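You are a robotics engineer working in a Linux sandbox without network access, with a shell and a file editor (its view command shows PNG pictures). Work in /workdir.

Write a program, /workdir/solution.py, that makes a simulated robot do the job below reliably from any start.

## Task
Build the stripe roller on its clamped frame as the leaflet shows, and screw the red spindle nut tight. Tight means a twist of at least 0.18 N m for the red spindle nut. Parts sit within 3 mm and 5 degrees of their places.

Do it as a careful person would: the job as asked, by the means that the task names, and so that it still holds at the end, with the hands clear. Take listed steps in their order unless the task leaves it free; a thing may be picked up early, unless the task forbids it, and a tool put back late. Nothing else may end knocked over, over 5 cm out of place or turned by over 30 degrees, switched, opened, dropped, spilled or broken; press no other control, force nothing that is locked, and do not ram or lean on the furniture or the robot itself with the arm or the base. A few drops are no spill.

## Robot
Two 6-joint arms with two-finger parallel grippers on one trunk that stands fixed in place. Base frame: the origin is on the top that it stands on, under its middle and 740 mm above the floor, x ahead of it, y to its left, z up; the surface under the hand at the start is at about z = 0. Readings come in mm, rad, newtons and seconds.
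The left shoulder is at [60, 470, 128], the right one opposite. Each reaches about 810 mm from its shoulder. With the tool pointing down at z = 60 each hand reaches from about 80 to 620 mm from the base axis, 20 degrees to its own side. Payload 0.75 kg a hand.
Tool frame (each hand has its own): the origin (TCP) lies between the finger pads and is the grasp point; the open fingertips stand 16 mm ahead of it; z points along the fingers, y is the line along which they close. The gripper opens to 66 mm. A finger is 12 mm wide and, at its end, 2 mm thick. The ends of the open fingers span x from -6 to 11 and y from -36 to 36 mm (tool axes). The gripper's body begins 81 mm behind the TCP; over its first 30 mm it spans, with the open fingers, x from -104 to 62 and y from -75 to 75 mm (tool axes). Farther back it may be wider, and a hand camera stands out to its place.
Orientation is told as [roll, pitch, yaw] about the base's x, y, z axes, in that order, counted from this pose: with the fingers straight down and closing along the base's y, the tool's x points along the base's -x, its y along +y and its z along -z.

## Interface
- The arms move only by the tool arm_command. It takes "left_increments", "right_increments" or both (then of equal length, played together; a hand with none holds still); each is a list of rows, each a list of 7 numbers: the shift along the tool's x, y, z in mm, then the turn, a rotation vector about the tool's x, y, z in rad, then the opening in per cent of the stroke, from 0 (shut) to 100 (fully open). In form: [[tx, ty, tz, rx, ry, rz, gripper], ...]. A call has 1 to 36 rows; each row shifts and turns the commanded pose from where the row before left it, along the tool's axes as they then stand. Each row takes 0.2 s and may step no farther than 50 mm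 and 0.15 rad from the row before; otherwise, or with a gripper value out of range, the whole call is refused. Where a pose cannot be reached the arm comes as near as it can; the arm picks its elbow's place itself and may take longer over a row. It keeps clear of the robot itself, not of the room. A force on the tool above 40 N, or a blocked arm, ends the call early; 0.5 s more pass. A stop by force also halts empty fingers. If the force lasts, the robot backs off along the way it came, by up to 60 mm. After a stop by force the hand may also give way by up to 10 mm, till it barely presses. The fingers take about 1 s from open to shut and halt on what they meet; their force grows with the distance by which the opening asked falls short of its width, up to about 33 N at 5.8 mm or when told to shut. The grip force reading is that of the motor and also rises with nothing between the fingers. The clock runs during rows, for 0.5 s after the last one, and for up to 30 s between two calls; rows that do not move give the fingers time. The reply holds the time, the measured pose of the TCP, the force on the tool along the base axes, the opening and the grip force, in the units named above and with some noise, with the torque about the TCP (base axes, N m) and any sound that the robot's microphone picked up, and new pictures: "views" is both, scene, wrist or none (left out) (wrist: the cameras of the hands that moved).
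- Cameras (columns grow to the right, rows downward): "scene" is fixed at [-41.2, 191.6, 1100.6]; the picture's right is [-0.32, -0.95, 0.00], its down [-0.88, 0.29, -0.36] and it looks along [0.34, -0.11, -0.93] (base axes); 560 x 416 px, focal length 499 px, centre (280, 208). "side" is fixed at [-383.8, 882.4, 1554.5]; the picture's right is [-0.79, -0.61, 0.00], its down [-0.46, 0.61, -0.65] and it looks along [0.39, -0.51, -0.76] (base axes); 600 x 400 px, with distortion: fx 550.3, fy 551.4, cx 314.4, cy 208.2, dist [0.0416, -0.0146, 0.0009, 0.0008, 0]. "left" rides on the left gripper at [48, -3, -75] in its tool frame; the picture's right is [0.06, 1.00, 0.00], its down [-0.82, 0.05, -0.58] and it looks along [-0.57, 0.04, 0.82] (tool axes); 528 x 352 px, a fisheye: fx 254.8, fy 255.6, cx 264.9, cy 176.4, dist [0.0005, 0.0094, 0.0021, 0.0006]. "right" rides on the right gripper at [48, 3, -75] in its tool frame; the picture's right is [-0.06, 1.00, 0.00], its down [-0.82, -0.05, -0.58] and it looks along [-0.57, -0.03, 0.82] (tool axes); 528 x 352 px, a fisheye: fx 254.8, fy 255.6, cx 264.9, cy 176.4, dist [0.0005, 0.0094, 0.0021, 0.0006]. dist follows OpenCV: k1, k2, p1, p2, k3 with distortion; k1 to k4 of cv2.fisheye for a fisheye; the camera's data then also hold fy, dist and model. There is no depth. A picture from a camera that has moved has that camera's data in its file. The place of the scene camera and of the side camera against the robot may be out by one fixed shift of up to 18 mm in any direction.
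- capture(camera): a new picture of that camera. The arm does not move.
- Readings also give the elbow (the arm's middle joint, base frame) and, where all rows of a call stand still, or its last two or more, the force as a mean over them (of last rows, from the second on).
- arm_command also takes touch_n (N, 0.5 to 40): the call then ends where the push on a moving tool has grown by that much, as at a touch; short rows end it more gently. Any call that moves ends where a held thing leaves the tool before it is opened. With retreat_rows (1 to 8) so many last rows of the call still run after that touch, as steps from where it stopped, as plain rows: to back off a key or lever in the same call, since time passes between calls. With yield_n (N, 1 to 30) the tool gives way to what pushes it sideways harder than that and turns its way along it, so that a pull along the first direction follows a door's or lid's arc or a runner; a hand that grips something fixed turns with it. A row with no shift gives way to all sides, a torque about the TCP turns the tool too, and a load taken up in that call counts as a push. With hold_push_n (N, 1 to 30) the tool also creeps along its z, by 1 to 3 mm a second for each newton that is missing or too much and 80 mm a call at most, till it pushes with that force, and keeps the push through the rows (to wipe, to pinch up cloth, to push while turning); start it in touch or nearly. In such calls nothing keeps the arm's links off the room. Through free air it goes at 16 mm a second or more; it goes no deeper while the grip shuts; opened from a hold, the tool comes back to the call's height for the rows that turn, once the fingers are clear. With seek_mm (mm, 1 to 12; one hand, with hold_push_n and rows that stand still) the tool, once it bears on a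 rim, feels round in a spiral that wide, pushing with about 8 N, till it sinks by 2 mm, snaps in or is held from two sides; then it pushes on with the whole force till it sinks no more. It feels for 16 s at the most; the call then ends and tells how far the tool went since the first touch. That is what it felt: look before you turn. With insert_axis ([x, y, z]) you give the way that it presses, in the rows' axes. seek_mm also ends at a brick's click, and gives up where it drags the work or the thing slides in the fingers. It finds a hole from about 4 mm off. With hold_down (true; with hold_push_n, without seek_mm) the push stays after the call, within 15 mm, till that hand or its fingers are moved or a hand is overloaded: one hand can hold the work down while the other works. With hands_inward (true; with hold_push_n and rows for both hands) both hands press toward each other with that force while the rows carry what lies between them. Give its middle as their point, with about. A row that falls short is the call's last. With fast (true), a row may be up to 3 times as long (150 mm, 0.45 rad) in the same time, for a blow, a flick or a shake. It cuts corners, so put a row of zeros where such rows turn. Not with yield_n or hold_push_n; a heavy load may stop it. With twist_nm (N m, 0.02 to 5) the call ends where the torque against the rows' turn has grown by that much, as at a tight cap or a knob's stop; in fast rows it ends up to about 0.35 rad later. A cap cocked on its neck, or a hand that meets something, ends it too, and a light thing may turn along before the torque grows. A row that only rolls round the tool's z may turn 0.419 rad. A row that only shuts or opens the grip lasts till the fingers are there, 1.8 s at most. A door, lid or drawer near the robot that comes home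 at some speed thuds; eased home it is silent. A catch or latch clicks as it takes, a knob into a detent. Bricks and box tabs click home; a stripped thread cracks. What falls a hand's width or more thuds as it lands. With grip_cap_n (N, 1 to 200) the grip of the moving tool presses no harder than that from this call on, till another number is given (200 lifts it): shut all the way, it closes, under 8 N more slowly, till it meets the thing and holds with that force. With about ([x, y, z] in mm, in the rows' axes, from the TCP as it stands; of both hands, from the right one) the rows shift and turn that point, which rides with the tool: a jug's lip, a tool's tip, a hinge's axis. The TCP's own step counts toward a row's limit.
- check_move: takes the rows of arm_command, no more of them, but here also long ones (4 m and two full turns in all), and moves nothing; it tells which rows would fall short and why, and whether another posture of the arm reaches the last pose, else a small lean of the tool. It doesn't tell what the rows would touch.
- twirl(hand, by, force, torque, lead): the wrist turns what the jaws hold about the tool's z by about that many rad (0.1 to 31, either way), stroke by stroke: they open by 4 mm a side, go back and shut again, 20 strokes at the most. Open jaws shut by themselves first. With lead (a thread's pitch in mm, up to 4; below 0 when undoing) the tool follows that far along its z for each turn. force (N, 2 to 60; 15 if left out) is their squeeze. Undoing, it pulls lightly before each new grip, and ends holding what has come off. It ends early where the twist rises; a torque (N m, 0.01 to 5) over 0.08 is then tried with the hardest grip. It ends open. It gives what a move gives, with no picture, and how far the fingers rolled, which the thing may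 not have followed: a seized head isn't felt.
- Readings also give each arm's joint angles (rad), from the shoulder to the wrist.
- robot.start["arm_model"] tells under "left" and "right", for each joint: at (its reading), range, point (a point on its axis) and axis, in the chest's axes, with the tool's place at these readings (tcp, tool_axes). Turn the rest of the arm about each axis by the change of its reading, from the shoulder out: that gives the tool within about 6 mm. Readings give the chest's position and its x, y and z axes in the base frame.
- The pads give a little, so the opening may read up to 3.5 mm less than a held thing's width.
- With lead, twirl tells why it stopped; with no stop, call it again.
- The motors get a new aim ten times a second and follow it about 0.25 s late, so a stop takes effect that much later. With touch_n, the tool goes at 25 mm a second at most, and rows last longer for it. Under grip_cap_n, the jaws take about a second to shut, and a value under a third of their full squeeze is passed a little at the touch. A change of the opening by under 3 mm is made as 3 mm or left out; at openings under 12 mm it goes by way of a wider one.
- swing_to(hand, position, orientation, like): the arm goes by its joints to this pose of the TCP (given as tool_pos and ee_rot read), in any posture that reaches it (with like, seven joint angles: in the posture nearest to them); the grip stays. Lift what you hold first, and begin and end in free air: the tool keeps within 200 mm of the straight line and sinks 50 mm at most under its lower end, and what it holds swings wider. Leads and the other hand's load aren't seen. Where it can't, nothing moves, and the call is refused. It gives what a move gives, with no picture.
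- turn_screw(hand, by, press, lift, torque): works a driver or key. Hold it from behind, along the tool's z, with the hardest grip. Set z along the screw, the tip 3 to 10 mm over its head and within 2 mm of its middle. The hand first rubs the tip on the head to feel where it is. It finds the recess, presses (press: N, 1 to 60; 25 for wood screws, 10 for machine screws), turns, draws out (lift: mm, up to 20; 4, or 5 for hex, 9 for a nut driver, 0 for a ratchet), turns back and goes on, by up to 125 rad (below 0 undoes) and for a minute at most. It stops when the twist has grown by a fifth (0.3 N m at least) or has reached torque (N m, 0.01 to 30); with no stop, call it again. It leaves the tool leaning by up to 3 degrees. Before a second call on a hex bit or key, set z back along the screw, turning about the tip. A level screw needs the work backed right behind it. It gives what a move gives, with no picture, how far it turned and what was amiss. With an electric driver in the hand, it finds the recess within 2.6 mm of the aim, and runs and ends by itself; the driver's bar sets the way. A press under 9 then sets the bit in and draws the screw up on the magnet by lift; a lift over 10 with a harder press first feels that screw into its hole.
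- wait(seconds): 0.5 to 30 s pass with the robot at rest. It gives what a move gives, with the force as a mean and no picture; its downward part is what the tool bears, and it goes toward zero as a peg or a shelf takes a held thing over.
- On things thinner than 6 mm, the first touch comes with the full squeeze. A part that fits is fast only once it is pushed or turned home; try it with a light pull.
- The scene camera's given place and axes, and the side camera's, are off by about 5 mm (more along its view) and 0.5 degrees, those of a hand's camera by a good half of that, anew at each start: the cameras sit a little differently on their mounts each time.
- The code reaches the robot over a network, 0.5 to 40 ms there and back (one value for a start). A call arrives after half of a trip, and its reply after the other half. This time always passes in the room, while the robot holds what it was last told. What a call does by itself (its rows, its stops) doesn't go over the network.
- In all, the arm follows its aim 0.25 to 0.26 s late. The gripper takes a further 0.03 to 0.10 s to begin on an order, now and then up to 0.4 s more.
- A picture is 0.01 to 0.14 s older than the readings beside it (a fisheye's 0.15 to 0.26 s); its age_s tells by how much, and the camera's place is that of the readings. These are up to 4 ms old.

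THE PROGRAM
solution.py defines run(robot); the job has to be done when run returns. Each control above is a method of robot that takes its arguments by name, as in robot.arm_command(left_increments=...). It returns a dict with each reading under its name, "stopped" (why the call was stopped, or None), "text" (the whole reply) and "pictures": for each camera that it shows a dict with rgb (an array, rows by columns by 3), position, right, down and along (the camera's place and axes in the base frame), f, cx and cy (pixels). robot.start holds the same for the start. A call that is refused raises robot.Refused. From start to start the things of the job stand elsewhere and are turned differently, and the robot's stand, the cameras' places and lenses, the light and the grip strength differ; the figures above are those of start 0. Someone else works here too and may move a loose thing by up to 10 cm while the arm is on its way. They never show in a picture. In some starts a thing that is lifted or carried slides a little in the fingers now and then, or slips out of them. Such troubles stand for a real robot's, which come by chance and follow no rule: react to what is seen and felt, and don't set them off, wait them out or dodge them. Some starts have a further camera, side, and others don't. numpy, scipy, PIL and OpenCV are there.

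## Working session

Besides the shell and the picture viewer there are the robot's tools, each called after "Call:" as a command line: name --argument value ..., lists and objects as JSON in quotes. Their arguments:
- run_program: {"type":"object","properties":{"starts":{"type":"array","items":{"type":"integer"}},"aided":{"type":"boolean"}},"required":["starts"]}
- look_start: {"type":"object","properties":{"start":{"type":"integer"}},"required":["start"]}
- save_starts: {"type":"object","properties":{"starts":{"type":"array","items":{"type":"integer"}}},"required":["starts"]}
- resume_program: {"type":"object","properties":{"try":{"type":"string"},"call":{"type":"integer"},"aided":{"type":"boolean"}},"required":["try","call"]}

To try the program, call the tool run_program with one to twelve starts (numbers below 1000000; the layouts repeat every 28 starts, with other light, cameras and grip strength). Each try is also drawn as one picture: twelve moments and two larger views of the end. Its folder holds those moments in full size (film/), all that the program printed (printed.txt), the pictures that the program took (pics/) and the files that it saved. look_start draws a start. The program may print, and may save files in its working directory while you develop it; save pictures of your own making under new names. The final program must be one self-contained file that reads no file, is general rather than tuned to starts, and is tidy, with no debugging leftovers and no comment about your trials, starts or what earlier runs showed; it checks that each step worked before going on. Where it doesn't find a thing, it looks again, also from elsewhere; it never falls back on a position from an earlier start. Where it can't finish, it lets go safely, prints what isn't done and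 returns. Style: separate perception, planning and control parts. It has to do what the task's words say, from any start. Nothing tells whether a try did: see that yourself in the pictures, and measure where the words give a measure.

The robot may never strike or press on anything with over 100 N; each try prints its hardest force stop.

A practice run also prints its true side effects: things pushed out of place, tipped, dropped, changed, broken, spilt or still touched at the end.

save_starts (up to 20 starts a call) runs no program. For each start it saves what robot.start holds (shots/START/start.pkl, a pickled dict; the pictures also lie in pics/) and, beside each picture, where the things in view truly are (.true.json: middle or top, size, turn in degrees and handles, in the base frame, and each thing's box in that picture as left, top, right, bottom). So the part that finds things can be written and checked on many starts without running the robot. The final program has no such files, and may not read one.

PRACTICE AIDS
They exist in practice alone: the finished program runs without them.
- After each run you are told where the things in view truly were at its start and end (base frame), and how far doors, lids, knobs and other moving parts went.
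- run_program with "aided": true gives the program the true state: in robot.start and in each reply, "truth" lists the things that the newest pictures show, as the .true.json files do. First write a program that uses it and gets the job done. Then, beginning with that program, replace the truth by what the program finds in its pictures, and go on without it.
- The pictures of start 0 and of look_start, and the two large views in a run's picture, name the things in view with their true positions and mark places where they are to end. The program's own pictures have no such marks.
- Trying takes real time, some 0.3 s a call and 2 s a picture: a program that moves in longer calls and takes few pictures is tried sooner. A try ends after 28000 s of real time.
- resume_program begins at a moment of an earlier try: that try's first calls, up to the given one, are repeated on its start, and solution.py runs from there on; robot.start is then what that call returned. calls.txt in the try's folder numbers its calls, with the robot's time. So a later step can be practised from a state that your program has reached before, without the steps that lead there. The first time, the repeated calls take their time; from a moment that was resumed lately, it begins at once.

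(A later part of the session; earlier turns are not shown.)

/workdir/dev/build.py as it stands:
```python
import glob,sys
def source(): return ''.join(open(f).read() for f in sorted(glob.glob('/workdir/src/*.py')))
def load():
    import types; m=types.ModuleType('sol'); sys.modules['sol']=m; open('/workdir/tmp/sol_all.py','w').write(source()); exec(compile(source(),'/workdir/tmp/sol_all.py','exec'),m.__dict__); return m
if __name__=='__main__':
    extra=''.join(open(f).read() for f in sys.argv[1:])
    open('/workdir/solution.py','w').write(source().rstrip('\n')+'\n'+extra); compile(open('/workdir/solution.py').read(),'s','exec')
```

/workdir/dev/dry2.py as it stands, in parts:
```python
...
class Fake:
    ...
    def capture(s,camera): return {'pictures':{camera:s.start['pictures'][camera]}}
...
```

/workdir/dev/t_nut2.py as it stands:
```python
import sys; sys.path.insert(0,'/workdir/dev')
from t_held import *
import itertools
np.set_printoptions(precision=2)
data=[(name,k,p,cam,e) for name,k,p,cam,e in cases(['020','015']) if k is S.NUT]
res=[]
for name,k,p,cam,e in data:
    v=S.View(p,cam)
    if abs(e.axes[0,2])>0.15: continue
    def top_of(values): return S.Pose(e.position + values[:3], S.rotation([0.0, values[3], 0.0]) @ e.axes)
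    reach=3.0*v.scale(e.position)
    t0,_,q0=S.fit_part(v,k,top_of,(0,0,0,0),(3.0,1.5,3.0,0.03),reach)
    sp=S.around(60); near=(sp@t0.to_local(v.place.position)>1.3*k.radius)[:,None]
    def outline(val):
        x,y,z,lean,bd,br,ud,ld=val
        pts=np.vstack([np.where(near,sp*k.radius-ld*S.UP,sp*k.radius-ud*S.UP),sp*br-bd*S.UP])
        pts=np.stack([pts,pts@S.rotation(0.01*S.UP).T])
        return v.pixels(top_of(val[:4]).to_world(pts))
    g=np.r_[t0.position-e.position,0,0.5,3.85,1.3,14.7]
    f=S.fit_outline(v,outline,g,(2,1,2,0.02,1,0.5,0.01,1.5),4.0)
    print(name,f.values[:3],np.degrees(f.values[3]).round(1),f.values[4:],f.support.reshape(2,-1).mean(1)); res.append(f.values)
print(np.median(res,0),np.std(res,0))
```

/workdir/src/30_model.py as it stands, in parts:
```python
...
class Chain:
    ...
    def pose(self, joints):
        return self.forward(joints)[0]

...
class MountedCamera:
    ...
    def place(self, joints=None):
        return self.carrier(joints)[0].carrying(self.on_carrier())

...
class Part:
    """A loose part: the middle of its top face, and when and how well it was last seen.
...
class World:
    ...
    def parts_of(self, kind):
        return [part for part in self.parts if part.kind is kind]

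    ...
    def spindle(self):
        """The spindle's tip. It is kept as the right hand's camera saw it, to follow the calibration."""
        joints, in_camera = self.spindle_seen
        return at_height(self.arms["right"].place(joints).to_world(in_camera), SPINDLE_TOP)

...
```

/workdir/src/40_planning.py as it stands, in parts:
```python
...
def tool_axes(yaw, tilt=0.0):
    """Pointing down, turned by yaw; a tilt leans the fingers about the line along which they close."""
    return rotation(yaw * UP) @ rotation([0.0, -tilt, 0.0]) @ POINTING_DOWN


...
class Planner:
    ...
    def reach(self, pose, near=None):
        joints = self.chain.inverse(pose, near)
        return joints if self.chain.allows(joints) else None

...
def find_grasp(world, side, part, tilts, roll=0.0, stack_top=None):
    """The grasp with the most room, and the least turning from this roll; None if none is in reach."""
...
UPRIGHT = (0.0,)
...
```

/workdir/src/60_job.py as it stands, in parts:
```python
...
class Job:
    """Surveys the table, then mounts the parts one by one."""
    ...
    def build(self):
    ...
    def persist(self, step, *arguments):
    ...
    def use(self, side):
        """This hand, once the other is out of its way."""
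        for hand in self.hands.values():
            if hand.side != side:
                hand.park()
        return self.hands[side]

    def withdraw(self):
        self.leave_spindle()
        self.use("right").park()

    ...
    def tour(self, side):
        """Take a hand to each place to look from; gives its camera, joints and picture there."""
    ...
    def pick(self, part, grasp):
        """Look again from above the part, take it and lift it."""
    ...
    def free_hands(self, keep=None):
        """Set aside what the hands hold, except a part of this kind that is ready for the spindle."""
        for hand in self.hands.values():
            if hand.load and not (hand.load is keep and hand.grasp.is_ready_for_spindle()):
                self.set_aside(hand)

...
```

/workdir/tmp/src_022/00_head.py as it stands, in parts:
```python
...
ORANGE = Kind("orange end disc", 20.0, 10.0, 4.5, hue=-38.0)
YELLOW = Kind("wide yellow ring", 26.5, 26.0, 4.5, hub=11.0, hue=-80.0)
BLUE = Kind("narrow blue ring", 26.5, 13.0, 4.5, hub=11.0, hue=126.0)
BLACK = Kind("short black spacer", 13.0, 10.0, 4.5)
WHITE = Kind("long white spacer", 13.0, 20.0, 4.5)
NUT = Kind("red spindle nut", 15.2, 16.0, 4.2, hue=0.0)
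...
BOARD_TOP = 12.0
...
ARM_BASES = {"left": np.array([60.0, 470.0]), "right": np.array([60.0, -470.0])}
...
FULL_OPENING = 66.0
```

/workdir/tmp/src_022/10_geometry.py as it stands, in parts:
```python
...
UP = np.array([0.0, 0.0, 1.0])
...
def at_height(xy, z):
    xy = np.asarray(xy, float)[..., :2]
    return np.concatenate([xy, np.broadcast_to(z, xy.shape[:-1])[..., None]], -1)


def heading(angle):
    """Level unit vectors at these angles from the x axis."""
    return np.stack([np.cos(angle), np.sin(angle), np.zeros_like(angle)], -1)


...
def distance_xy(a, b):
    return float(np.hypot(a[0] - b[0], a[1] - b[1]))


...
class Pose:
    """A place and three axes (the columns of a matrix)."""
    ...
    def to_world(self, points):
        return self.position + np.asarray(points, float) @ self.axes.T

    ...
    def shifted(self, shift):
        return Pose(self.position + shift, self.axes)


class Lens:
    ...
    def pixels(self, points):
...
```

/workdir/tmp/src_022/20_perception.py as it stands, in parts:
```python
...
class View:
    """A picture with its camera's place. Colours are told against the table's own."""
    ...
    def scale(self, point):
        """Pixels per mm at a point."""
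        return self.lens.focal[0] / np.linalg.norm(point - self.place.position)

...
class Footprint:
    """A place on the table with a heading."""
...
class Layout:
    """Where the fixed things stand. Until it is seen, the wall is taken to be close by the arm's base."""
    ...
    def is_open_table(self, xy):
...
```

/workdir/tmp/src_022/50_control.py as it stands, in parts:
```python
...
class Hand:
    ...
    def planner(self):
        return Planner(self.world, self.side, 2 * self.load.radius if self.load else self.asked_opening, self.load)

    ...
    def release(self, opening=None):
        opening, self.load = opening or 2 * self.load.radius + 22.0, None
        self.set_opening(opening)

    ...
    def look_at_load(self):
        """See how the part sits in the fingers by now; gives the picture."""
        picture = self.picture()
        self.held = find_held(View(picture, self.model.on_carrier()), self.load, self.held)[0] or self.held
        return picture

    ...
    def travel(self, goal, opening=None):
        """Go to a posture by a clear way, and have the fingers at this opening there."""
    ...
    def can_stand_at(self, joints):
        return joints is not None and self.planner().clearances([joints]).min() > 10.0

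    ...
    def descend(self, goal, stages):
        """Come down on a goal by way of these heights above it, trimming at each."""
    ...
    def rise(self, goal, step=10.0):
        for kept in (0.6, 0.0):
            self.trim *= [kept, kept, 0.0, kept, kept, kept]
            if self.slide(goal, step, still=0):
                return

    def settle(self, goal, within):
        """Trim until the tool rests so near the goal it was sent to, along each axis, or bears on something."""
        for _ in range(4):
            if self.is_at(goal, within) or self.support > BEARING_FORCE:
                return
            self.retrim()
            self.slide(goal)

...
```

```bash
cd /workdir && cat > dev/lay.py <<'E'

# ======== practice: lay parts on their rims, on the board and against it
def lay_on_rim(job, kind, rng):
    world = job.world
    options = [(p, find_grasp(world, side, p, (-0.7,))) for p in world.parts_of(kind) for side in ('right', 'left') if p.axis is None]
    options = [(p, g) for p, g in options if g and g.room > 2]
    if not options: print('no way to lay', kind.name); return
    part, grasp = max(options, key=lambda o: o[1].score)
    job.pick(part, grasp); hand = job.hands[grasp.side]
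    for _ in range(400):
        xy = rng.uniform([100, -520], [460, 200]); axis = heading(rng.uniform(0, 2 * np.pi))
        lying = Part(kind, at_height(xy, kind.radius + 0.5 * kind.height), axis=axis, quality=1.0)
        if not world.layout.is_open_table(xy) or min(distance_xy(xy, p.top) for p in world.parts) < 70: continue
        g = find_grasp(world, hand.side, lying, (-0.7,))
        if g and g.room > 3: break
    hand.travel(g.joints); hand.look_at_load()
    face = lying.face(); centre = hand.held.to_world([0, 0, -0.5 * kind.height])
    goal = Pose(at_height(xy, kind.radius) - g.axes @ centre, g.axes)
    hand.descend(goal, (18.0, 7.0, 0.0)); hand.settle(goal, (8, 8, 2))
    hand.release(g.opening); hand.rise(goal.shifted(60 * UP)); world.parts.append(lying)
    print('LAID', kind.name, xy, axis); LAID.append((kind.name, xy, axis))
def put_at(job, kind, along, across):
    world = job.world
    options = [(p, find_grasp(world, 'right', p, UPRIGHT)) for p in world.parts_of(kind) if p.axis is None]
    options = [(p, g) for p, g in options if g and g.room > 2]
    if not options: print('no way to put', kind.name); return
    job.pick(*options[0]); hand = job.right
    there = Part(kind, world.layout.frame.pose().to_world([along, across, BOARD_TOP + kind.height + 2]), axis=UP, quality=1.0)
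    g = find_grasp(world, 'right', there, UPRIGHT)
    hand.travel(g.joints); goal = g.pose(there.top)
    hand.descend(goal, (18.0, 7.0, 0.0)); hand.release(g.opening); hand.rise(goal.shifted(60 * UP)); world.parts.append(there)
    print('PUT', kind.name, there.top, g.room); LAID.append((kind.name, there.top[:2], UP))
LAID = []
def lay_all(job, seed):
    rng = np.random.default_rng(seed)
    for step, args in [(lay_on_rim, (k, rng)) for k in LAY_KINDS] + [(put_at, a) for a in PUTS(rng)]:
        for _ in range(3):
            try: step(job, *args); break
            except Setback as e: print('setback', e); job.free_hands()
LAY_KINDS = (ORANGE, BLACK, WHITE, BLUE, YELLOW, NUT)
def PUTS(rng):
    s = rng.choice([-1, 1]); a, b, c = rng.permutation(3)
    kinds = (ORANGE, BLACK, BLUE)
    return [(kinds[a], 112, s * 22), (kinds[b], 0, s * 42), (kinds[c], 85, -s * 42)]
E
cat > dev/lay_data.py <<'E'

def _build(job):
    job.persist(job.survey); job.persist(job.locate_spindle)
    lay_all(job, int(job.robot.start['pictures']['scene']['rgb'].sum()))
    world = job.world; job.withdraw(); data = dict(laid=LAID, tour=[], close={}, layout=(world.layout.frame.middle, world.layout.frame.yaw, [(l.middle, l.yaw) for l in world.layout.leaflets]), spindle=world.spindle())
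    r = job.robot.capture(camera='scene'); data['truth'] = r['truth']; p = world.scene.place(); data['scene'] = (r['pictures']['scene'], p.position, p.axes)
    for side in ('right', 'left'):
        for arm, joints, picture in job.tour(side):
            p = arm.place(joints); data['tour'].append((picture, p.position, p.axes))
    for i, (name, xy, axis) in enumerate(LAID):
        hand = job.use('right' if distance_xy(xy, ARM_BASES['right']) < 560 else 'left'); out = xy - ARM_BASES[hand.side]; data['close'][i] = []
        for turn in (-2.1, 0.0, 2.1):
            axes = tool_axes(math.atan2(out[1], out[0]) + turn)
            for height in (90, 150, 230):
                joints = hand.planner().reach(Pose(at_height(xy, height) + axes @ [0.3 * height, 0, 0], axes))
                if hand.can_stand_at(joints):
                    try: hand.travel(joints, FULL_OPENING)
                    except Setback: continue
                    picture = hand.picture(); p = hand.model.place(hand.joints); data['close'][i].append((picture, p.position, p.axes)); break
    data['parts'] = [(p.kind.name, p.top) for p in world.parts if p.axis is None]
    _pk.dump(data, open('lay.pkl', 'wb'))
Job.build = _build
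E
python3 dev/build.py dev/wrap.py dev/lay.py dev/lay_data.py && cat dev/dry2.py | head -70
```

```text
# dry run against a kinematic fake (start pictures only) to catch programming errors
import sys,pickle,numpy as np,importlib.util,os
os.makedirs("/workdir/tmp/d"+sys.argv[1],exist_ok=True); os.chdir("/workdir/tmp/d"+sys.argv[1])
spec=importlib.util.spec_from_file_location('sol','/workdir/solution.py'); S=importlib.util.module_from_spec(spec); sys.modules['sol']=S; spec.loader.exec_module(S)
class Fake:
    class Refused(Exception): pass
    def __init__(s,n):
        s.start=pickle.load(open(f'/workdir/shots/{n}/start.pkl','rb')); s.last={k:v for k,v in s.start.items() if k not in('arm_model','pictures')}
        s.ch={h:S.Chain(s.start['arm_model'][h]) for h in('left','right')}
    def capture(s,camera): return {'pictures':{camera:s.start['pictures'][camera]}}
    def arm_command(s,**kw):
        r=dict(s.last)
        for h in s.ch:
            if h+'_increments' in kw:
                rows=kw[h+'_increments']; assert 1<=len(rows)<=36
                p=S.read_pose(r,h); q=np.array(r[h+'_joint angles'])[S.MOVING_JOINTS]
                for row in rows:
                    assert np.linalg.norm(row[:3])<=50 and (np.linalg.norm(row[3:6])<=.15 or (not any(row[:5]) and abs(row[5])<.419)) and 0<=row[6]<=100,row
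                    p=p.carrying(S.Pose(np.array(row[:3]),S.rotation(row[3:6]))); q=s.ch[h].inverse(p,q)
                    assert np.all(q>s.ch[h].low) and np.all(q<s.ch[h].high),q
                r[h+'_tool_pos']=p.position.round(1).tolist(); r[h+'_ee_rot']=S.Rotation.from_matrix(p.axes@S.POINTING_DOWN).as_euler('xyz').tolist()
                r[h+'_joint angles']=np.insert(q,2,0).tolist(); r[h+'_opening']=rows[-1][6]*.66; r['t']+=.2*len(rows)+.5
        s.last=r; return r
import random
random.seed(int(sys.argv[2])); P=float(sys.argv[3]); note0=S.World.note
import json
T=[t for t in json.load(open(f'/workdir/shots/{sys.argv[1]}/pics/000_scene.true.json'))['things']]
def note(w,c,j,p):
    if not w.looks: w.parts=[S.Part(k,S.at_height(t['centre'],k.height),quality=1) for t in T for k in S.KINDS if k.name==t['name']]
    w.looks+=1
    for k in S.KINDS:
        if w.surplus(k)<0 and c is w.scene and not any(h.load is k for h in J[0].hands.values()): w.parts.append(S.Part(k,S.at_height([200,-50],k.height),quality=1))
    return [(p,p) for p in w.parts]
J=[]; i0=S.Job.__init__
def init(s,r): i0(s,r); J.append(s)
S.Job.__init__=init
S.World.note=note; S.World.note_roughly=lambda *a:0; S.World.calibrate=lambda *a:0
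S.fit_standing=lambda v,k,g:(g,1); S.find_spindle=lambda v,g:g; S.find_held=lambda v,k,e:(e,1)
S.find_on_spindle=lambda v,k,xy,h:(h[0]+(20 if random.random()<3*P else 0),1. if J[0].brought or k is S.NUT else 0)
S.Hand.grips=lambda s,k:random.random()>P
rt=S.Hand.roll_to
def roll_to(s,roll,step,**o):
    r=rt(s,roll,step,**o); return r and not ('twist_nm' in o and random.random()<.3)
S.Hand.roll_to=roll_to; r0=S.Hand.roll
def roll(s,a,*x,**o):
    r=r0(s,a,*x,**o)
    if abs(a)<.1: s.twist=.5
    return r
S.Hand.roll=roll; S.Hand.miss=lambda s:np.zeros(6)
f=Fake(int(sys.argv[1])); S.run(f); print('t',f.last['t'])
```

Call:
run_program --starts '[0,2,6,9,13,17]' --aided true

```text
start 0: the program ran to its end; ended at 546 s after 231 calls; force stops 0; side effects: none; picture: runs/023_start0/film.png
truly, at the start (base frame, mm): orange end disc middle [384.0, 147.0, 5.0], turned 12.0 degrees; wide yellow ring middle [428.0, -276.0, 13.0], turned -86.0 degrees; short black spacer middle [202.0, -114.0, 5.0], turned -140.0 degrees; narrow blue ring middle [428.0, -29.0, 7.0], turned -15.0 degrees; long white spacer middle [212.0, -18.0, 10.0], turned 162.0 degrees; narrow blue ring middle [434.0, -179.0, 7.0], turned -40.0 degrees; short black spacer middle [293.0, -45.0, 5.0], turned 87.0 degrees; wide yellow ring middle [264.0, 147.0, 13.0], turned 6.0 degrees; orange end disc middle [192.0, -232.0, 5.0], turned -55.0 degrees; red spindle nut middle [94.0, -46.0, 8.0], turned -84.0 degrees; stencil frame middle [313.0, 510.0, 22.0], turned -90.0 degrees; blue clamp bar middle [227.0, 510.0, 6.0], turned -90.0 degrees; blank stencil middle [432.0, 510.0, 8.0], turned -89.0 degrees; letter stencil middle [435.0, 441.0, 8.0], turned -88.0 degrees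; letter stencil middle [432.0, 372.0, 8.0], turned -92.0 degrees; letter stencil middle [435.0, 579.0, 8.0], turned -92.0 degrees
truly, at the end (base frame, mm): orange end disc middle [384.0, 147.0, 5.0], turned 12.0 degrees; wide yellow ring middle [428.0, -276.0, 13.0], turned -86.0 degrees; short black spacer middle [130.0, -210.0, 13.0], turned 123.0 degrees; narrow blue ring middle [175.0, -140.0, 27.0], turned 4.0 degrees; long white spacer middle [433.0, -433.0, 13.0], turned -114.0 degrees; narrow blue ring middle [370.0, -123.0, 16.0], turned -61.0 degrees; short black spacer middle [282.0, -207.0, 12.0], turned -9.0 degrees; wide yellow ring middle [143.0, 98.0, 27.0], turned -27.0 degrees; orange end disc middle [258.0, -293.0, 20.0], turned -134.0 degrees; red spindle nut middle [240.0, -145.0, 16.0], turned 176.0 degrees; stripe roller leaflet middle [609.0, -145.0, 133.0], turned -90.0 degrees; stencil frame middle [313.0, 510.0, 22.0], turned -90.0 degrees; blue clamp bar middle [227.0, 510.0, 6.0], turned -90.0 degrees; blank stencil middle [432.0, 510.0, 8.0], turned -89.0 degrees; letter stencil middle [435.0, 441.0, 8.0], turned -88.0 degrees; letter stencil middle [432.0, 372.0, 8.0], turned -92.0 degrees
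LAID orange end disc [ 254.53 -291.74] [-0.72  0.69  0.  ]
LAID short black spacer [ 130.42 -213.77] [-0.84 -0.54  0.  ]
LAID long white spacer [ 430.35 -426.66] [ 0.91 -0.4   0.  ]
LAID narrow blue ring [ 165.15 -137.88] [ 0.09 -1.    0.  ]
LAID wide yellow ring [136.8  100.63] [0.46 0.89 0.  ]
setback the red spindle nut is not where it was
LAID red spindle nut [ 241.51 -139.32] [0.07 1.   0.  ]
no way to put orange end disc
PUT short black spacer [ 280.84 -205.51   24.  ] -8.984022256360994
PUT narrow blue ring [ 365.13 -120.8    27.  ] -3.131362033640851
real 689 cpu 61

start 2: the program ran to its end; ended at 485 s after 205 calls; force stops 0; side effects: none; picture: runs/023_start2/film.png
truly, at the start (base frame, mm): orange end disc middle [435.0, -11.0, 5.0], turned -86.0 degrees; wide yellow ring middle [63.0, -106.0, 13.0], turned -110.0 degrees; short black spacer middle [435.0, -360.0, 5.0], turned 174.0 degrees; narrow blue ring middle [254.0, -261.0, 7.0], turned -156.0 degrees; long white spacer middle [323.0, 56.0, 10.0], turned 59.0 degrees; narrow blue ring middle [148.0, -268.0, 7.0], turned -52.0 degrees; short black spacer middle [416.0, -258.0, 5.0], turned -149.0 degrees; wide yellow ring middle [422.0, -111.0, 13.0], turned -132.0 degrees; orange end disc middle [263.0, -395.0, 5.0], turned 110.0 degrees; red spindle nut middle [308.0, -494.0, 8.0], turned -118.0 degrees; stencil frame middle [313.0, 510.0, 22.0], turned -90.0 degrees; blue clamp bar middle [227.0, 510.0, 6.0], turned -90.0 degrees; blank stencil middle [432.0, 510.0, 8.0], turned -89.0 degrees; letter stencil middle [435.0, 441.0, 8.0], turned -88.0 degrees; letter stencil middle [432.0, 372.0, 8.0], turned -92.0 degrees; letter stencil middle [435.0, 579.0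, 8.0], turned -92.0 degrees
truly, at the end (base frame, mm): orange end disc middle [435.0, -11.0, 5.0], turned -86.0 degrees; wide yellow ring middle [201.0, -297.0, 27.0], turned -154.0 degrees; short black spacer middle [162.0, 48.0, 13.0], turned 89.0 degrees; narrow blue ring middle [254.0, -261.0, 7.0], turned -156.0 degrees; long white spacer middle [99.0, 121.0, 13.0], turned 29.0 degrees; narrow blue ring middle [201.0, -131.0, 27.0], turned -114.0 degrees; short black spacer middle [370.0, -121.0, 12.0], turned -146.0 degrees; wide yellow ring middle [422.0, -111.0, 13.0], turned -132.0 degrees; orange end disc middle [257.0, -354.0, 20.0], turned -161.0 degrees; red spindle nut middle [344.0, -513.0, 16.0], turned -126.0 degrees; stripe roller leaflet middle [604.0, -121.0, 133.0], turned -89.0 degrees; stencil frame middle [313.0, 510.0, 22.0], turned -90.0 degrees; blue clamp bar middle [227.0, 510.0, 6.0], turned -90.0 degrees; letter stencil middle [435.0, 441.0, 8.0], turned -88.0 degrees; blank stencil middle [432.0, 510.0, 8.0], turned -89.0 degrees; letter stencil middle [432.0, 372.0, 8.0], turned -92.0 degrees
LAID orange end disc [ 257.22 -355.07] [ 0.33 -0.95  0.  ]
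LAID short black spacer [167.32  51.31] [ 1.   -0.02  0.  ]
LAID long white spacer [101.86 128.02] [-0.48  0.88  0.  ]
LAID narrow blue ring [ 196.95 -137.59] [-0.91  0.41  0.  ]
LAID wide yellow ring [ 194.98 -301.1 ] [-0.44  0.9   0.  ]
LAID red spindle nut [ 343.32 -510.42] [-0.8  0.6  0. ]
no way to put narrow blue ring
no way to put orange end disc
PUT short black spacer [ 369.13 -121.93   24.  ] -3.371270159591603
real 591 cpu 55

start 6: the program ran to its end; ended at 447 s after 191 calls; force stops 0; side effects: none; picture: runs/023_start6/film.png
truly, at the start (base frame, mm): orange end disc middle [186.0, -158.0, 5.0], turned 110.0 degrees; wide yellow ring middle [440.0, -198.0, 13.0], turned 174.0 degrees; short black spacer middle [166.0, -243.0, 5.0], turned 84.0 degrees; narrow blue ring middle [389.0, 110.0, 7.0], turned -121.0 degrees; long white spacer middle [244.0, -207.0, 10.0], turned -26.0 degrees; narrow blue ring middle [138.0, -54.0, 7.0], turned -22.0 degrees; short black spacer middle [481.0, 108.0, 5.0], turned -175.0 degrees; wide yellow ring middle [425.0, -298.0, 13.0], turned 85.0 degrees; orange end disc middle [274.0, -410.0, 5.0], turned 156.0 degrees; red spindle nut middle [375.0, 11.0, 8.0], turned -134.0 degrees; stencil frame middle [313.0, 460.0, 22.0], turned -90.0 degrees; blue clamp bar middle [227.0, 460.0, 6.0], turned -90.0 degrees; blank stencil middle [432.0, 460.0, 8.0], turned -89.0 degrees; letter stencil middle [435.0, 529.0, 8.0], turned -92.0 degrees; letter stencil middle [435.0, 391.0, 8.0], turned -88.0 degrees; letter stencil middle [432.0, 598.0, 8.0], turned -88.0 degrees
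truly, at the end (base frame, mm): orange end disc middle [194.0, -11.0, 20.0], turned 138.0 degrees; wide yellow ring middle [440.0, -198.0, 13.0], turned 174.0 degrees; short black spacer middle [177.0, 164.0, 13.0], turned -147.0 degrees; narrow blue ring middle [389.0, 110.0, 7.0], turned -121.0 degrees; long white spacer middle [238.0, -290.0, 13.0], turned -69.0 degrees; narrow blue ring middle [231.0, -158.0, 27.0], turned -110.0 degrees; short black spacer middle [481.0, 108.0, 5.0], turned -175.0 degrees; wide yellow ring middle [176.0, -256.0, 27.0], turned -147.0 degrees; orange end disc middle [274.0, -410.0, 5.0], turned 156.0 degrees; red spindle nut middle [262.0, -91.0, 15.0], turned -29.0 degrees; stencil frame middle [313.0, 460.0, 22.0], turned -90.0 degrees; stripe roller leaflet middle [603.0, -166.0, 133.0], turned -86.0 degrees; blue clamp bar middle [227.0, 460.0, 6.0], turned -90.0 degrees; steel washer middle [340.0, 192.0, 17.0], turned 90.0 degrees; green thumb nut middle [273.0, 194.0, 8.0], turned 90.0 degrees; washer rest middle [340.0, 192.0, 8.0], turned -90.0 degrees
LAID orange end disc [191.39  -7.96] [-0.66 -0.75  0.  ]
LAID short black spacer [172.92 168.98] [ 0.55 -0.83  0.  ]
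LAID long white spacer [ 241.7  -288.21] [-0.93 -0.37  0.  ]
LAID narrow blue ring [ 229.11 -166.63] [-0.94  0.33  0.  ]
LAID wide yellow ring [ 173.41 -257.03] [ 0.56 -0.83  0.  ]
LAID red spindle nut [261.32 -89.63] [0.47 0.88 0.  ]
no way to put orange end disc
no way to put narrow blue ring
no way to put short black spacer
real 584 cpu 59

start 9: the program ran to its end; ended at 522 s after 226 calls; force stops 0; side effects: none; picture: runs/023_start9/film.png
truly, at the start (base frame, mm): orange end disc middle [234.0, 8.0, 5.0], turned -1.0 degrees; wide yellow ring middle [112.0, -67.0, 13.0], turned 74.0 degrees; short black spacer middle [341.0, -409.0, 5.0], turned -13.0 degrees; narrow blue ring middle [481.0, 128.0, 7.0], turned 55.0 degrees; long white spacer middle [176.0, 56.0, 10.0], turned 115.0 degrees; narrow blue ring middle [160.0, -274.0, 7.0], turned 149.0 degrees; short black spacer middle [407.0, -60.0, 5.0], turned 169.0 degrees; wide yellow ring middle [431.0, -224.0, 13.0], turned 59.0 degrees; orange end disc middle [193.0, -126.0, 5.0], turned 153.0 degrees; red spindle nut middle [277.0, -393.0, 8.0], turned 40.0 degrees; stencil frame middle [313.0, 510.0, 22.0], turned -90.0 degrees; blue clamp bar middle [227.0, 510.0, 6.0], turned -90.0 degrees; blank stencil middle [432.0, 510.0, 8.0], turned -89.0 degrees; letter stencil middle [435.0, 441.0, 8.0], turned -88.0 degrees; letter stencil middle [432.0, 372.0, 8.0], turned -92.0 degrees; letter stencil middle [435.0, 579.0, 8.0], turned -92.0 degrees
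truly, at the end (base frame, mm): orange end disc middle [279.0, -203.0, 13.0], turned -84.0 degrees; wide yellow ring middle [144.0, -171.0, 27.0], turned 101.0 degrees; short black spacer middle [223.0, -242.0, 13.0], turned -130.0 degrees; narrow blue ring middle [481.0, 128.0, 7.0], turned 55.0 degrees; long white spacer middle [333.0, 65.0, 13.0], turned -65.0 degrees; narrow blue ring middle [418.0, 23.0, 26.0], turned -175.0 degrees; short black spacer middle [368.0, -119.0, 12.0], turned 140.0 degrees; wide yellow ring middle [431.0, -224.0, 13.0], turned 59.0 degrees; orange end disc middle [174.0, 133.0, 20.0], turned 156.0 degrees; red spindle nut middle [328.0, -415.0, 16.0], turned 138.0 degrees; stripe roller leaflet middle [616.0, -158.0, 133.0], turned -90.0 degrees; stencil frame middle [313.0, 510.0, 22.0], turned -90.0 degrees; blue clamp bar middle [227.0, 510.0, 6.0], turned -90.0 degrees; blank stencil middle [432.0, 510.0, 8.0], turned -89.0 degrees; letter stencil middle [435.0, 441.0, 8.0], turned -88.0 degrees; letter stencil middle [432.0, 372.0, 8.0], turned -92.0 degrees
LAID orange end disc [175.11 132.32] [-0.42 -0.91  0.  ]
LAID short black spacer [ 242.56 -220.49] [-0.75  0.66  0.  ]
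LAID long white spacer [337.73  60.14] [0.91 0.42 0.  ]
LAID narrow blue ring [425.38  21.18] [ 0.06 -1.    0.  ]
LAID wide yellow ring [ 141.15 -172.82] [-0.98 -0.18  0.  ]
LAID red spindle nut [ 323.41 -425.58] [-0.68 -0.73  0.  ]
no way to put narrow blue ring
PUT orange end disc [ 280.74 -208.05   24.  ] -8.983779884671655
PUT short black spacer [ 365.41 -123.72   24.  ] -3.1348549448800505
real 637 cpu 62

start 13: the program ran to its end; ended at 549 s after 234 calls; force stops 0; side effects: none; picture: runs/023_start13/film.png
truly, at the start (base frame, mm): orange end disc middle [428.0, -12.0, 5.0], turned 176.0 degrees; wide yellow ring middle [437.0, 146.0, 13.0], turned -123.0 degrees; short black spacer middle [154.0, -303.0, 5.0], turned 135.0 degrees; narrow blue ring middle [323.0, -2.0, 7.0], turned -46.0 degrees; long white spacer middle [189.0, -241.0, 10.0], turned -135.0 degrees; narrow blue ring middle [229.0, -103.0, 7.0], turned 34.0 degrees; short black spacer middle [115.0, 15.0, 5.0], turned 178.0 degrees; wide yellow ring middle [75.0, -163.0, 13.0], turned 2.0 degrees; orange end disc middle [373.0, -448.0, 5.0], turned 5.0 degrees; red spindle nut middle [414.0, -270.0, 8.0], turned -41.0 degrees; stencil frame middle [313.0, 510.0, 22.0], turned -90.0 degrees; blue clamp bar middle [227.0, 510.0, 6.0], turned -90.0 degrees; blank stencil middle [432.0, 510.0, 8.0], turned -89.0 degrees; letter stencil middle [435.0, 441.0, 8.0], turned -88.0 degrees; letter stencil middle [432.0, 372.0, 8.0], turned -92.0 degrees; letter stencil middle [435.0, 579.0, 8.0], turned -92.0 degrees
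truly, at the end (base frame, mm): orange end disc middle [428.0, -12.0, 5.0], turned 176.0 degrees; wide yellow ring middle [437.0, 146.0, 13.0], turned -123.0 degrees; short black spacer middle [413.0, -417.0, 13.0], turned -136.0 degrees; narrow blue ring middle [348.0, -95.0, 19.0], turned -24.0 degrees; long white spacer middle [192.0, -8.0, 13.0], turned 178.0 degrees; narrow blue ring middle [154.0, -148.0, 27.0], turned -44.0 degrees; short black spacer middle [282.0, -122.0, 12.0], turned -78.0 degrees; wide yellow ring middle [348.0, 72.0, 26.0], turned -96.0 degrees; orange end disc middle [243.0, 165.0, 20.0], turned -51.0 degrees; red spindle nut middle [446.0, -518.0, 15.0], turned 125.0 degrees; stripe roller leaflet middle [608.0, -131.0, 133.0], turned -93.0 degrees; stencil frame middle [313.0, 510.0, 22.0], turned -90.0 degrees; blue clamp bar middle [227.0, 510.0, 6.0], turned -90.0 degrees; letter stencil middle [435.0, 441.0, 8.0], turned -88.0 degrees; blank stencil middle [432.0, 510.0, 8.0], turned -89.0 degrees; letter stencil middle [432.0, 372.0, 8.0], turned -92.0 degrees
LAID orange end disc [232.83 175.5 ] [-0.77 -0.64  0.  ]
LAID short black spacer [ 412.22 -410.85] [ 0.71 -0.71  0.  ]
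LAID long white spacer [189.98  -7.08] [-0.03 -1.    0.  ]
LAID narrow blue ring [ 155.85 -147.86] [-0.68 -0.73  0.  ]
LAID wide yellow ring [344.37  69.33] [-1.    0.09  0.  ]
LAID red spindle nut [ 454.11 -510.84] [0.82 0.57 0.  ]
PUT narrow blue ring [345.63 -89.54  27.  ] -3.9419273797907692
no way to put orange end disc
PUT short black spacer [ 281.82 -116.99   24.  ] -1.4821017075616822
real 686 cpu 63

start 17: the program ran to its end; ended at 477 s after 206 calls; force stops 0; side effects: none; picture: runs/023_start17/film.png
truly, at the start (base frame, mm): orange end disc middle [378.0, 143.0, 5.0], turned -22.0 degrees; wide yellow ring middle [277.0, 20.0, 13.0], turned 150.0 degrees; short black spacer middle [364.0, -429.0, 5.0], turned -113.0 degrees; narrow blue ring middle [151.0, -143.0, 7.0], turned 107.0 degrees; long white spacer middle [395.0, -36.0, 10.0], turned -144.0 degrees; narrow blue ring middle [408.0, 71.0, 7.0], turned -82.0 degrees; short black spacer middle [312.0, 119.0, 5.0], turned -71.0 degrees; wide yellow ring middle [184.0, -27.0, 13.0], turned 62.0 degrees; orange end disc middle [412.0, -125.0, 5.0], turned -114.0 degrees; red spindle nut middle [208.0, 94.0, 8.0], turned 54.0 degrees; letter stencil middle [435.0, 441.0, 8.0], turned -88.0 degrees; stencil leaflet middle [609.0, 510.0, 133.0], turned -90.0 degrees; blank stencil middle [432.0, 510.0, 8.0], turned -89.0 degrees; stencil frame middle [313.0, 510.0, 22.0], turned -90.0 degrees; letter stencil middle [432.0, 372.0, 8.0], turned -92.0 degrees; letter stencil middle [435.0, 579.0, 8.0], turned -92.0 degrees
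truly, at the end (base frame, mm): orange end disc middle [196.0, 193.0, 20.0], turned 78.0 degrees; wide yellow ring middle [277.0, 20.0, 13.0], turned 150.0 degrees; short black spacer middle [132.0, -259.0, 13.0], turned -116.0 degrees; narrow blue ring middle [212.0, -183.0, 27.0], turned 169.0 degrees; long white spacer middle [427.0, -17.0, 13.0], turned -104.0 degrees; narrow blue ring middle [408.0, 71.0, 7.0], turned -82.0 degrees; short black spacer middle [312.0, 119.0, 5.0], turned -71.0 degrees; wide yellow ring middle [234.0, -70.0, 27.0], turned -152.0 degrees; orange end disc middle [303.0, -94.0, 17.0], turned -70.0 degrees; red spindle nut middle [206.0, 59.0, 16.0], turned 75.0 degrees; stripe roller leaflet middle [585.0, -75.0, 133.0], turned -83.0 degrees; stencil frame middle [313.0, 510.0, 22.0], turned -90.0 degrees; blue clamp bar middle [227.0, 510.0, 6.0], turned -90.0 degrees; blank stencil middle [432.0, 510.0, 8.0], turned -89.0 degrees; letter stencil middle [435.0, 441.0, 8.0], turned -88.0 degrees; letter stencil middle [432.0, 372.0, 8.0], turned -92.0 degrees
setback the orange end disc is not where it was
LAID orange end disc [191.66 182.34] [ 0.98 -0.21  0.  ]
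LAID short black spacer [ 122.42 -252.35] [-0.89  0.45  0.  ]
LAID long white spacer [421.17 -15.91] [-0.97  0.26  0.  ]
LAID narrow blue ring [ 210.29 -186.3 ] [-0.22 -0.98  0.  ]
LAID wide yellow ring [227.03 -70.28] [-0.45  0.89  0.  ]
LAID red spindle nut [200.32  57.53] [-0.96  0.28  0.  ]
PUT orange end disc [294.35 -95.53  24.  ] -3.434534357714636
no way to put narrow blue ring
no way to put short black spacer
real 620 cpu 62
```

```bash
cd /workdir && cat > dev/fall_data.py <<'E'
import sys,pickle,glob,cv2; sys.path.insert(0,'/workdir/dev'); import numpy as np, build; S=build.load()
cv2.setNumThreads(1)
np.set_printoptions(precision=2,suppress=True,linewidth=200)
KN={k.name:k for k in S.KINDS}
def V(t):
    v=S.View(t[0],S.Pose(t[1],t[2])); v.raw=t[0]['rgb']; return v
def load(run):
    d=pickle.load(open(f'/workdir/runs/{run}/lay.pkl','rb')); T=d['truth']; T=T['things'] if isinstance(T,dict) else T
    d['cases']=[]
    for i,(name,xy,axis) in enumerate(d['laid']):
        t=min((t for t in T if t['name']==name),key=lambda t:S.distance_xy(t['centre'],xy))
        d['cases'].append((i,KN[name],np.array(t['centre'],float),t['tilt'],axis))
    d['T']=T; d['lay']=S.Layout(S.Footprint(*d['layout'][:2]),[S.Footprint(*l) for l in d['layout'][2]])
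    return d
RUNS=[f.split('/')[-2] for f in sorted(glob.glob('/workdir/runs/023*/lay.pkl'))]
def crop(v,c,mm=45,size=150,pts=None):
    p=v.pixels(c); h=mm*v.scale(c); z=size/2/h
    M=np.array([[z,0,size/2-z*p[0]],[0,z,size/2-z*p[1]]]); im=cv2.warpAffine(np.ascontiguousarray(v.raw[:,:,::-1]),M,(size,size),flags=cv2.INTER_CUBIC)
    if pts is not None:
        for q in pts: cv2.circle(im,tuple((z*(q-p)+size/2).round().astype(int).tolist()),1,(0,255,0),-1)
    return im
if __name__=='__main__':
    rows=[]
    for run in RUNS[:1]+RUNS[3:5]:
        d=load(run)
        for i,k,c,tilt,axis in d['cases']:
            if run!=RUNS[0] and i<6 and k not in(S.BLACK,): continue
            print(run,i,k.name,c,tilt,len(d['close'][i]))
            ims=[crop(V(t),c) for t in d['close'][i]]; ims+=[np.zeros((150,150,3),np.uint8)]*(3-len(ims)); ims+=[crop(V(d['scene']),c),crop(V(d['tour'][3]),c)]
            rows.append(np.hstack(ims))
    rows+=[0*rows[0]]*(len(rows)%2); n=len(rows)//2
    cv2.imwrite('/workdir/tmp/v.png',np.hstack([np.vstack(rows[:n]),np.vstack(rows[n:])]))
E
python3 dev/fall_data.py
```

```text
023_start0 0 orange end disc [ 258. -293.   20.] 90 3
023_start0 1 short black spacer [ 130. -210.   13.] 90 2
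023_start0 2 long white spacer [ 433. -433.   13.] 90 3
023_start0 3 narrow blue ring [ 175. -140.   27.] 90 3
023_start0 4 wide yellow ring [143.  98.  27.] 90 3
023_start0 5 red spindle nut [ 240. -145.   16.] 90 3
023_start0 6 short black spacer [ 282. -207.   12.] 41 3
023_start0 7 narrow blue ring [ 370. -123.   16.] 21 3
023_start2 1 short black spacer [162.  48.  13.] 90 3
023_start2 6 short black spacer [ 370. -121.   12.] 36 3
023_start6 1 short black spacer [177. 164.  13.] 90 3
```

View /workdir/tmp/v.png

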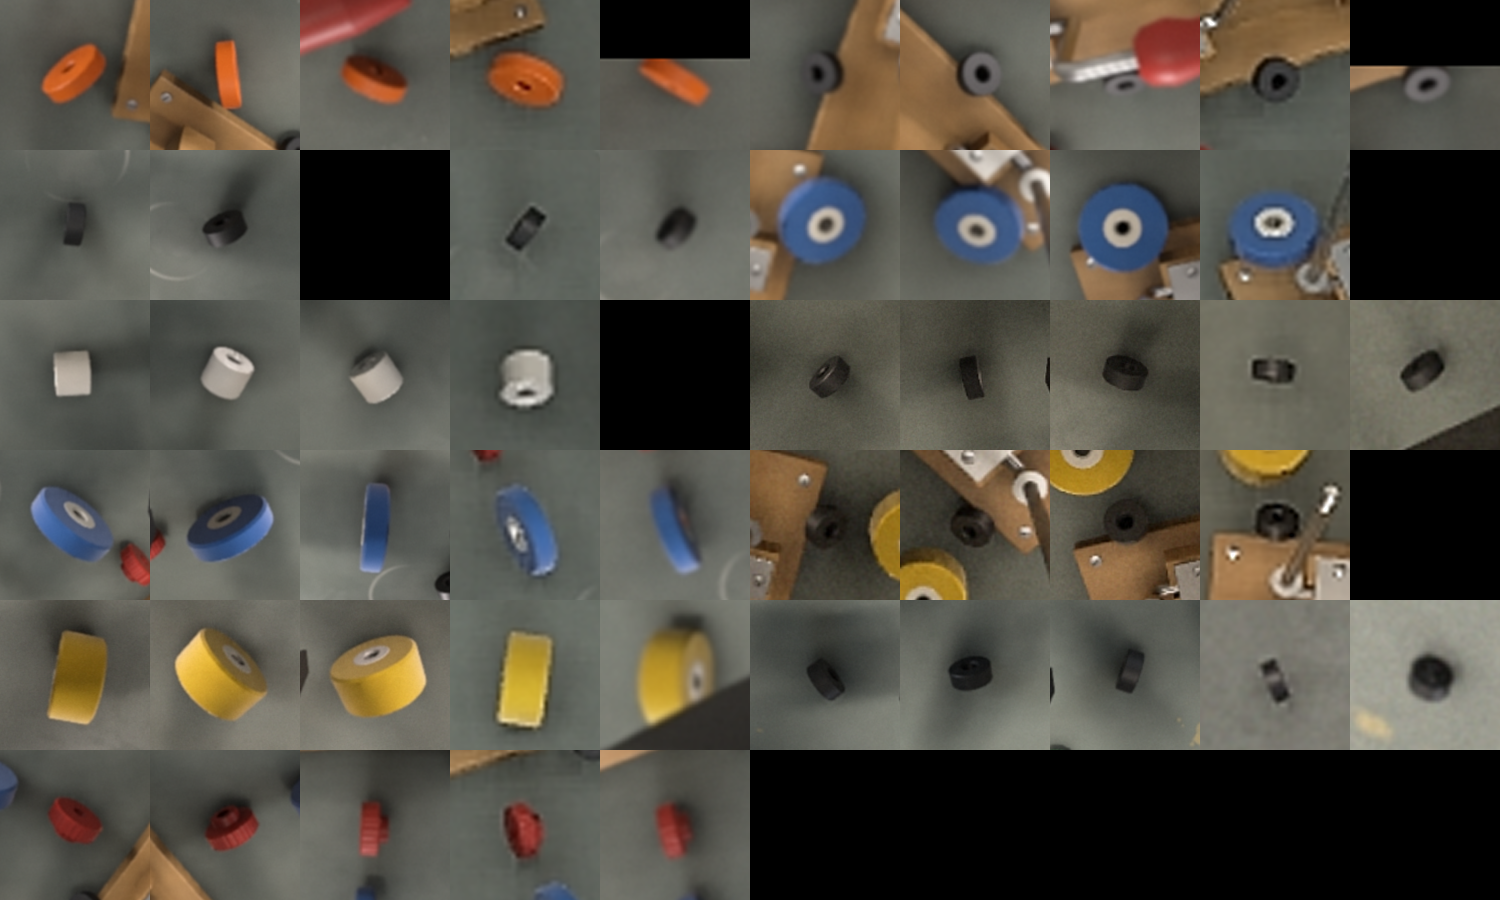

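```bash
cd /workdir && cat > /tmp/a.py <<'E'
import sys; sys.path.insert(0,'/workdir/dev')
from fall_data import *
rows=[]
for run in RUNS:
    d=load(run)
    for i,k,c,tilt,axis in d['cases']:
        if k is S.NUT:
            ims=[]
            for t in d['close'][i]:
                v=V(t); ims.append(crop(v,c,25,250,v.pixels(c+np.outer([0,8,12,16,20],axis))))
            ims+=[np.zeros((250,250,3),np.uint8)]*(3-len(ims)); rows.append(np.hstack(ims)); print(run,c,tilt,[t['size'] for t in d['T'] if t['name']==k.name])
cv2.imwrite('/workdir/tmp/v.png',np.hstack([np.vstack(rows[:3]),np.vstack(rows[3:])]))
E
python3 /tmp/a.py
```

```text
023_start0 [ 240. -145.   16.] 90 [[32.0, 32.0, 16.0]]
023_start13 [ 446. -518.   15.] 90 [[32.0, 32.0, 16.0]]
023_start17 [206.  59.  16.] 90 [[32.0, 32.0, 16.0]]
023_start2 [ 344. -513.   16.] 90 [[32.0, 32.0, 16.0]]
023_start6 [262. -91.  15.] 90 [[32.0, 32.0, 16.0]]
023_start9 [ 328. -415.   16.] 90 [[32.0, 32.0, 16.0]]
```

View /workdir/tmp/v.png

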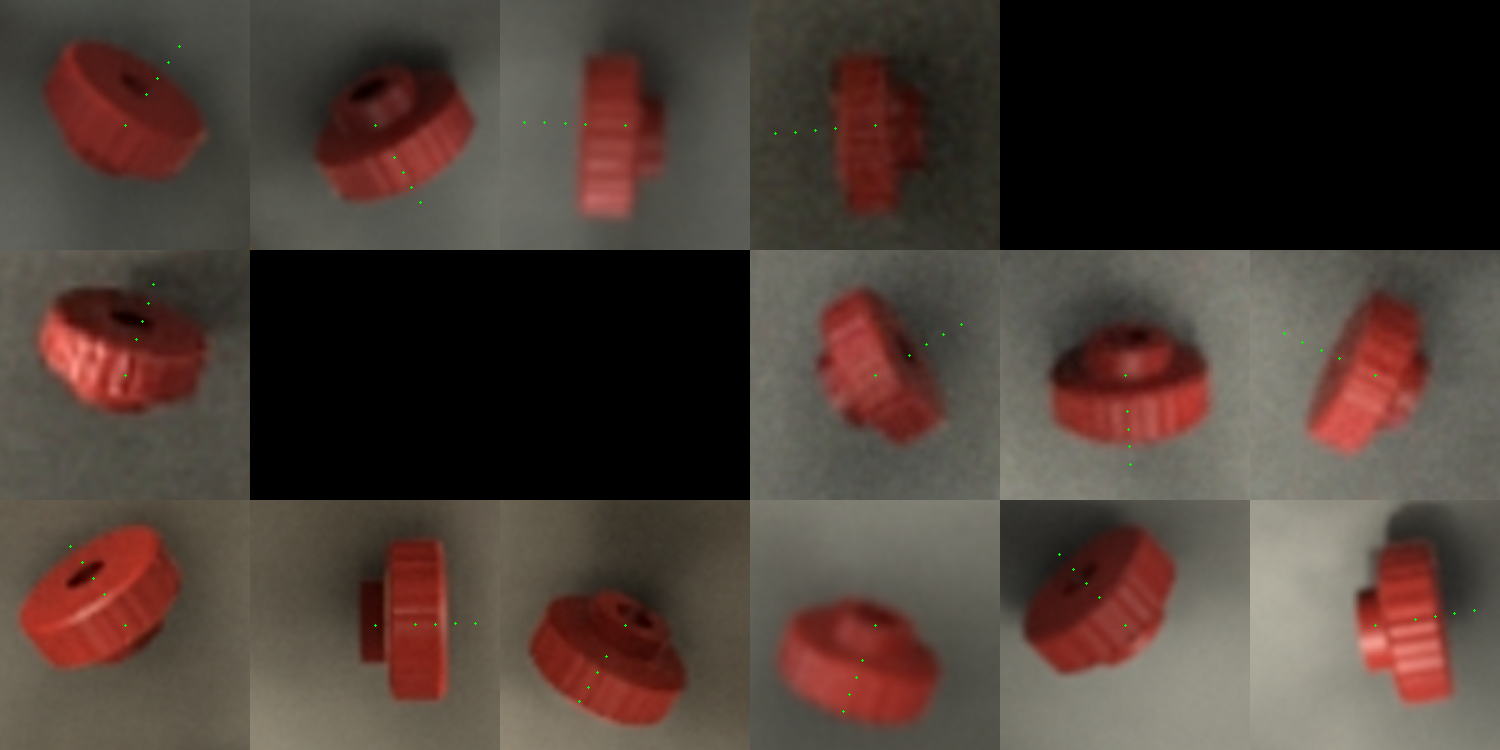

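```bash
cd /workdir && python3 - <<'E'
s=open('dev/t_nut2.py').read()
s=s.replace("x,y,z,lean,bd,br,ud,ld=val","x,y,z,lean,bd,br,ud,ld,R=val").replace("sp*k.radius-ld*S.UP,sp*k.radius-ud*S.UP","sp*16-ld*S.UP,sp*R-ud*S.UP").replace("0,0.5,3.85,1.3,14.7]","0,0.5,4.3,1.0,10.5,16]").replace("(2,1,2,0.02,1,0.5,0.01,1.5)","(2,1,3,0.005,1,0.5,0.01,2.5,0.01)").replace("g=np.r_[t0.position-e.position,","g=np.r_[t0.position-e.position+[-2,0,3.5],").replace("['020','015']","['020','021']")
open('dev/t_nut3.py','w').write(s)
E
python3 dev/t_nut3.py
```

```text
020_start101:12 [-1.01 -0.03  3.95] 0.0 [ 0.23  4.27  1.   12.94 16.  ] [0.73 0.84]
020_start102:13 [-3.45 -0.32  3.65] 0.0 [ 0.92  4.51  1.   14.31 16.  ] [0.69 0.95]
020_start104:11 [-0.33 -0.08  0.32] 0.0 [-0.08  4.26  1.    9.67 16.  ] [0.8  0.91]
020_start11:14 [-1.73  0.1   4.08] 0.1 [ 0.59  4.41  1.   13.27 16.  ] [0.77 0.95]
020_start4:14 [-0.96  0.08  2.03] 0.0 [-0.09  4.26  1.   10.36 16.  ] [0.7  0.88]
020_start90:12 [-0.2   0.08  0.52] 0.1 [ 0.21  4.37  1.   13.34 16.  ] [0.67 0.93]
020_start92:11 [-3.23 -0.38  5.3 ] -0.0 [ 0.79  4.55  1.   14.47 16.  ] [0.75 0.84]
020_start93:10 [-2.27 -0.28  2.83] 0.0 [ 0.83  4.54  1.   14.61 16.  ] [0.72 0.95]
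020_start96:11 [-1.7  -0.3   3.19] -0.0 [ 0.07  4.38  1.   13.47 16.  ] [0.74 0.79]
020_start97:13 [-2.56 -0.28  2.35] -0.0 [ 0.99  4.54  1.   15.28 16.  ] [0.74 0.88]
020_start98:12 [ 0.22 -0.06  1.18] 0.0 [ 0.21  4.29  1.   11.16 16.  ] [0.68 0.82]
020_start99:11 [-1.93  0.08  1.29] 0.0 [ 0.9  4.5  1.  14.8 16. ] [0.81 0.81]
021_start105:11 [-2.49 -0.15  2.17] 0.0 [ 0.87  4.53  1.   13.74 16.  ] [0.79 0.96]
021_start106:11 [-1.59 -0.23  4.37] 0.0 [ 0.55  4.41  1.   13.77 16.  ] [0.75 0.83]
021_start107:10 [-2.81 -0.06  4.7 ] 0.0 [ 0.82  4.47  1.   14.59 16.  ] [0.75 0.86]
021_start108:12 [-1.98  0.57  4.38] -0.0 [ 0.9   4.53  1.   14.74 16.  ] [0.79 0.97]
021_start108:13 [-1.61 -0.25  3.79] 0.0 [ 0.81  4.48  1.   13.98 16.  ] [0.77 0.97]
021_start109:12 [-2.09 -0.43  4.13] -0.0 [ 0.82  4.53  1.   14.99 16.  ] [0.72 0.91]
021_start110:11 [-2.06 -0.17  4.55] 0.0 [ 0.67  4.42  1.   14.19 16.  ] [0.79 0.93]
021_start111:12 [-1.9  -0.4   2.89] 0.0 [ 0.84  4.49  1.   13.77 16.  ] [0.8  0.83]
021_start115:12 [-1.41  0.12  2.53] 0.0 [ 0.32  4.39  1.   12.16 16.  ] [0.79 0.76]
021_start116:15 [-2.46 -0.26  4.63] 0.0 [ 0.69  4.48  1.   13.79 16.  ] [0.76 0.88]
021_start117:12 [-0.09  0.09  0.61] 0.0 [-0.17  4.31  1.   10.52 16.  ] [0.7 0.8]
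021_start119:12 [-2.79 -0.2   4.13] 0.0 [ 0.91  4.5   1.   13.59 16.  ] [0.79 0.96]
021_start123:15 [-1.57 -0.36  3.27] 0.0 [ 0.37  4.36  1.   12.55 16.  ] [0.64 0.85]
[-1.9  -0.17  3.27  0.    0.69  4.47  1.   13.77 16.  ] [0.94 0.22 1.42 0.   0.36 0.09 0.   1.49 0.  ]
```

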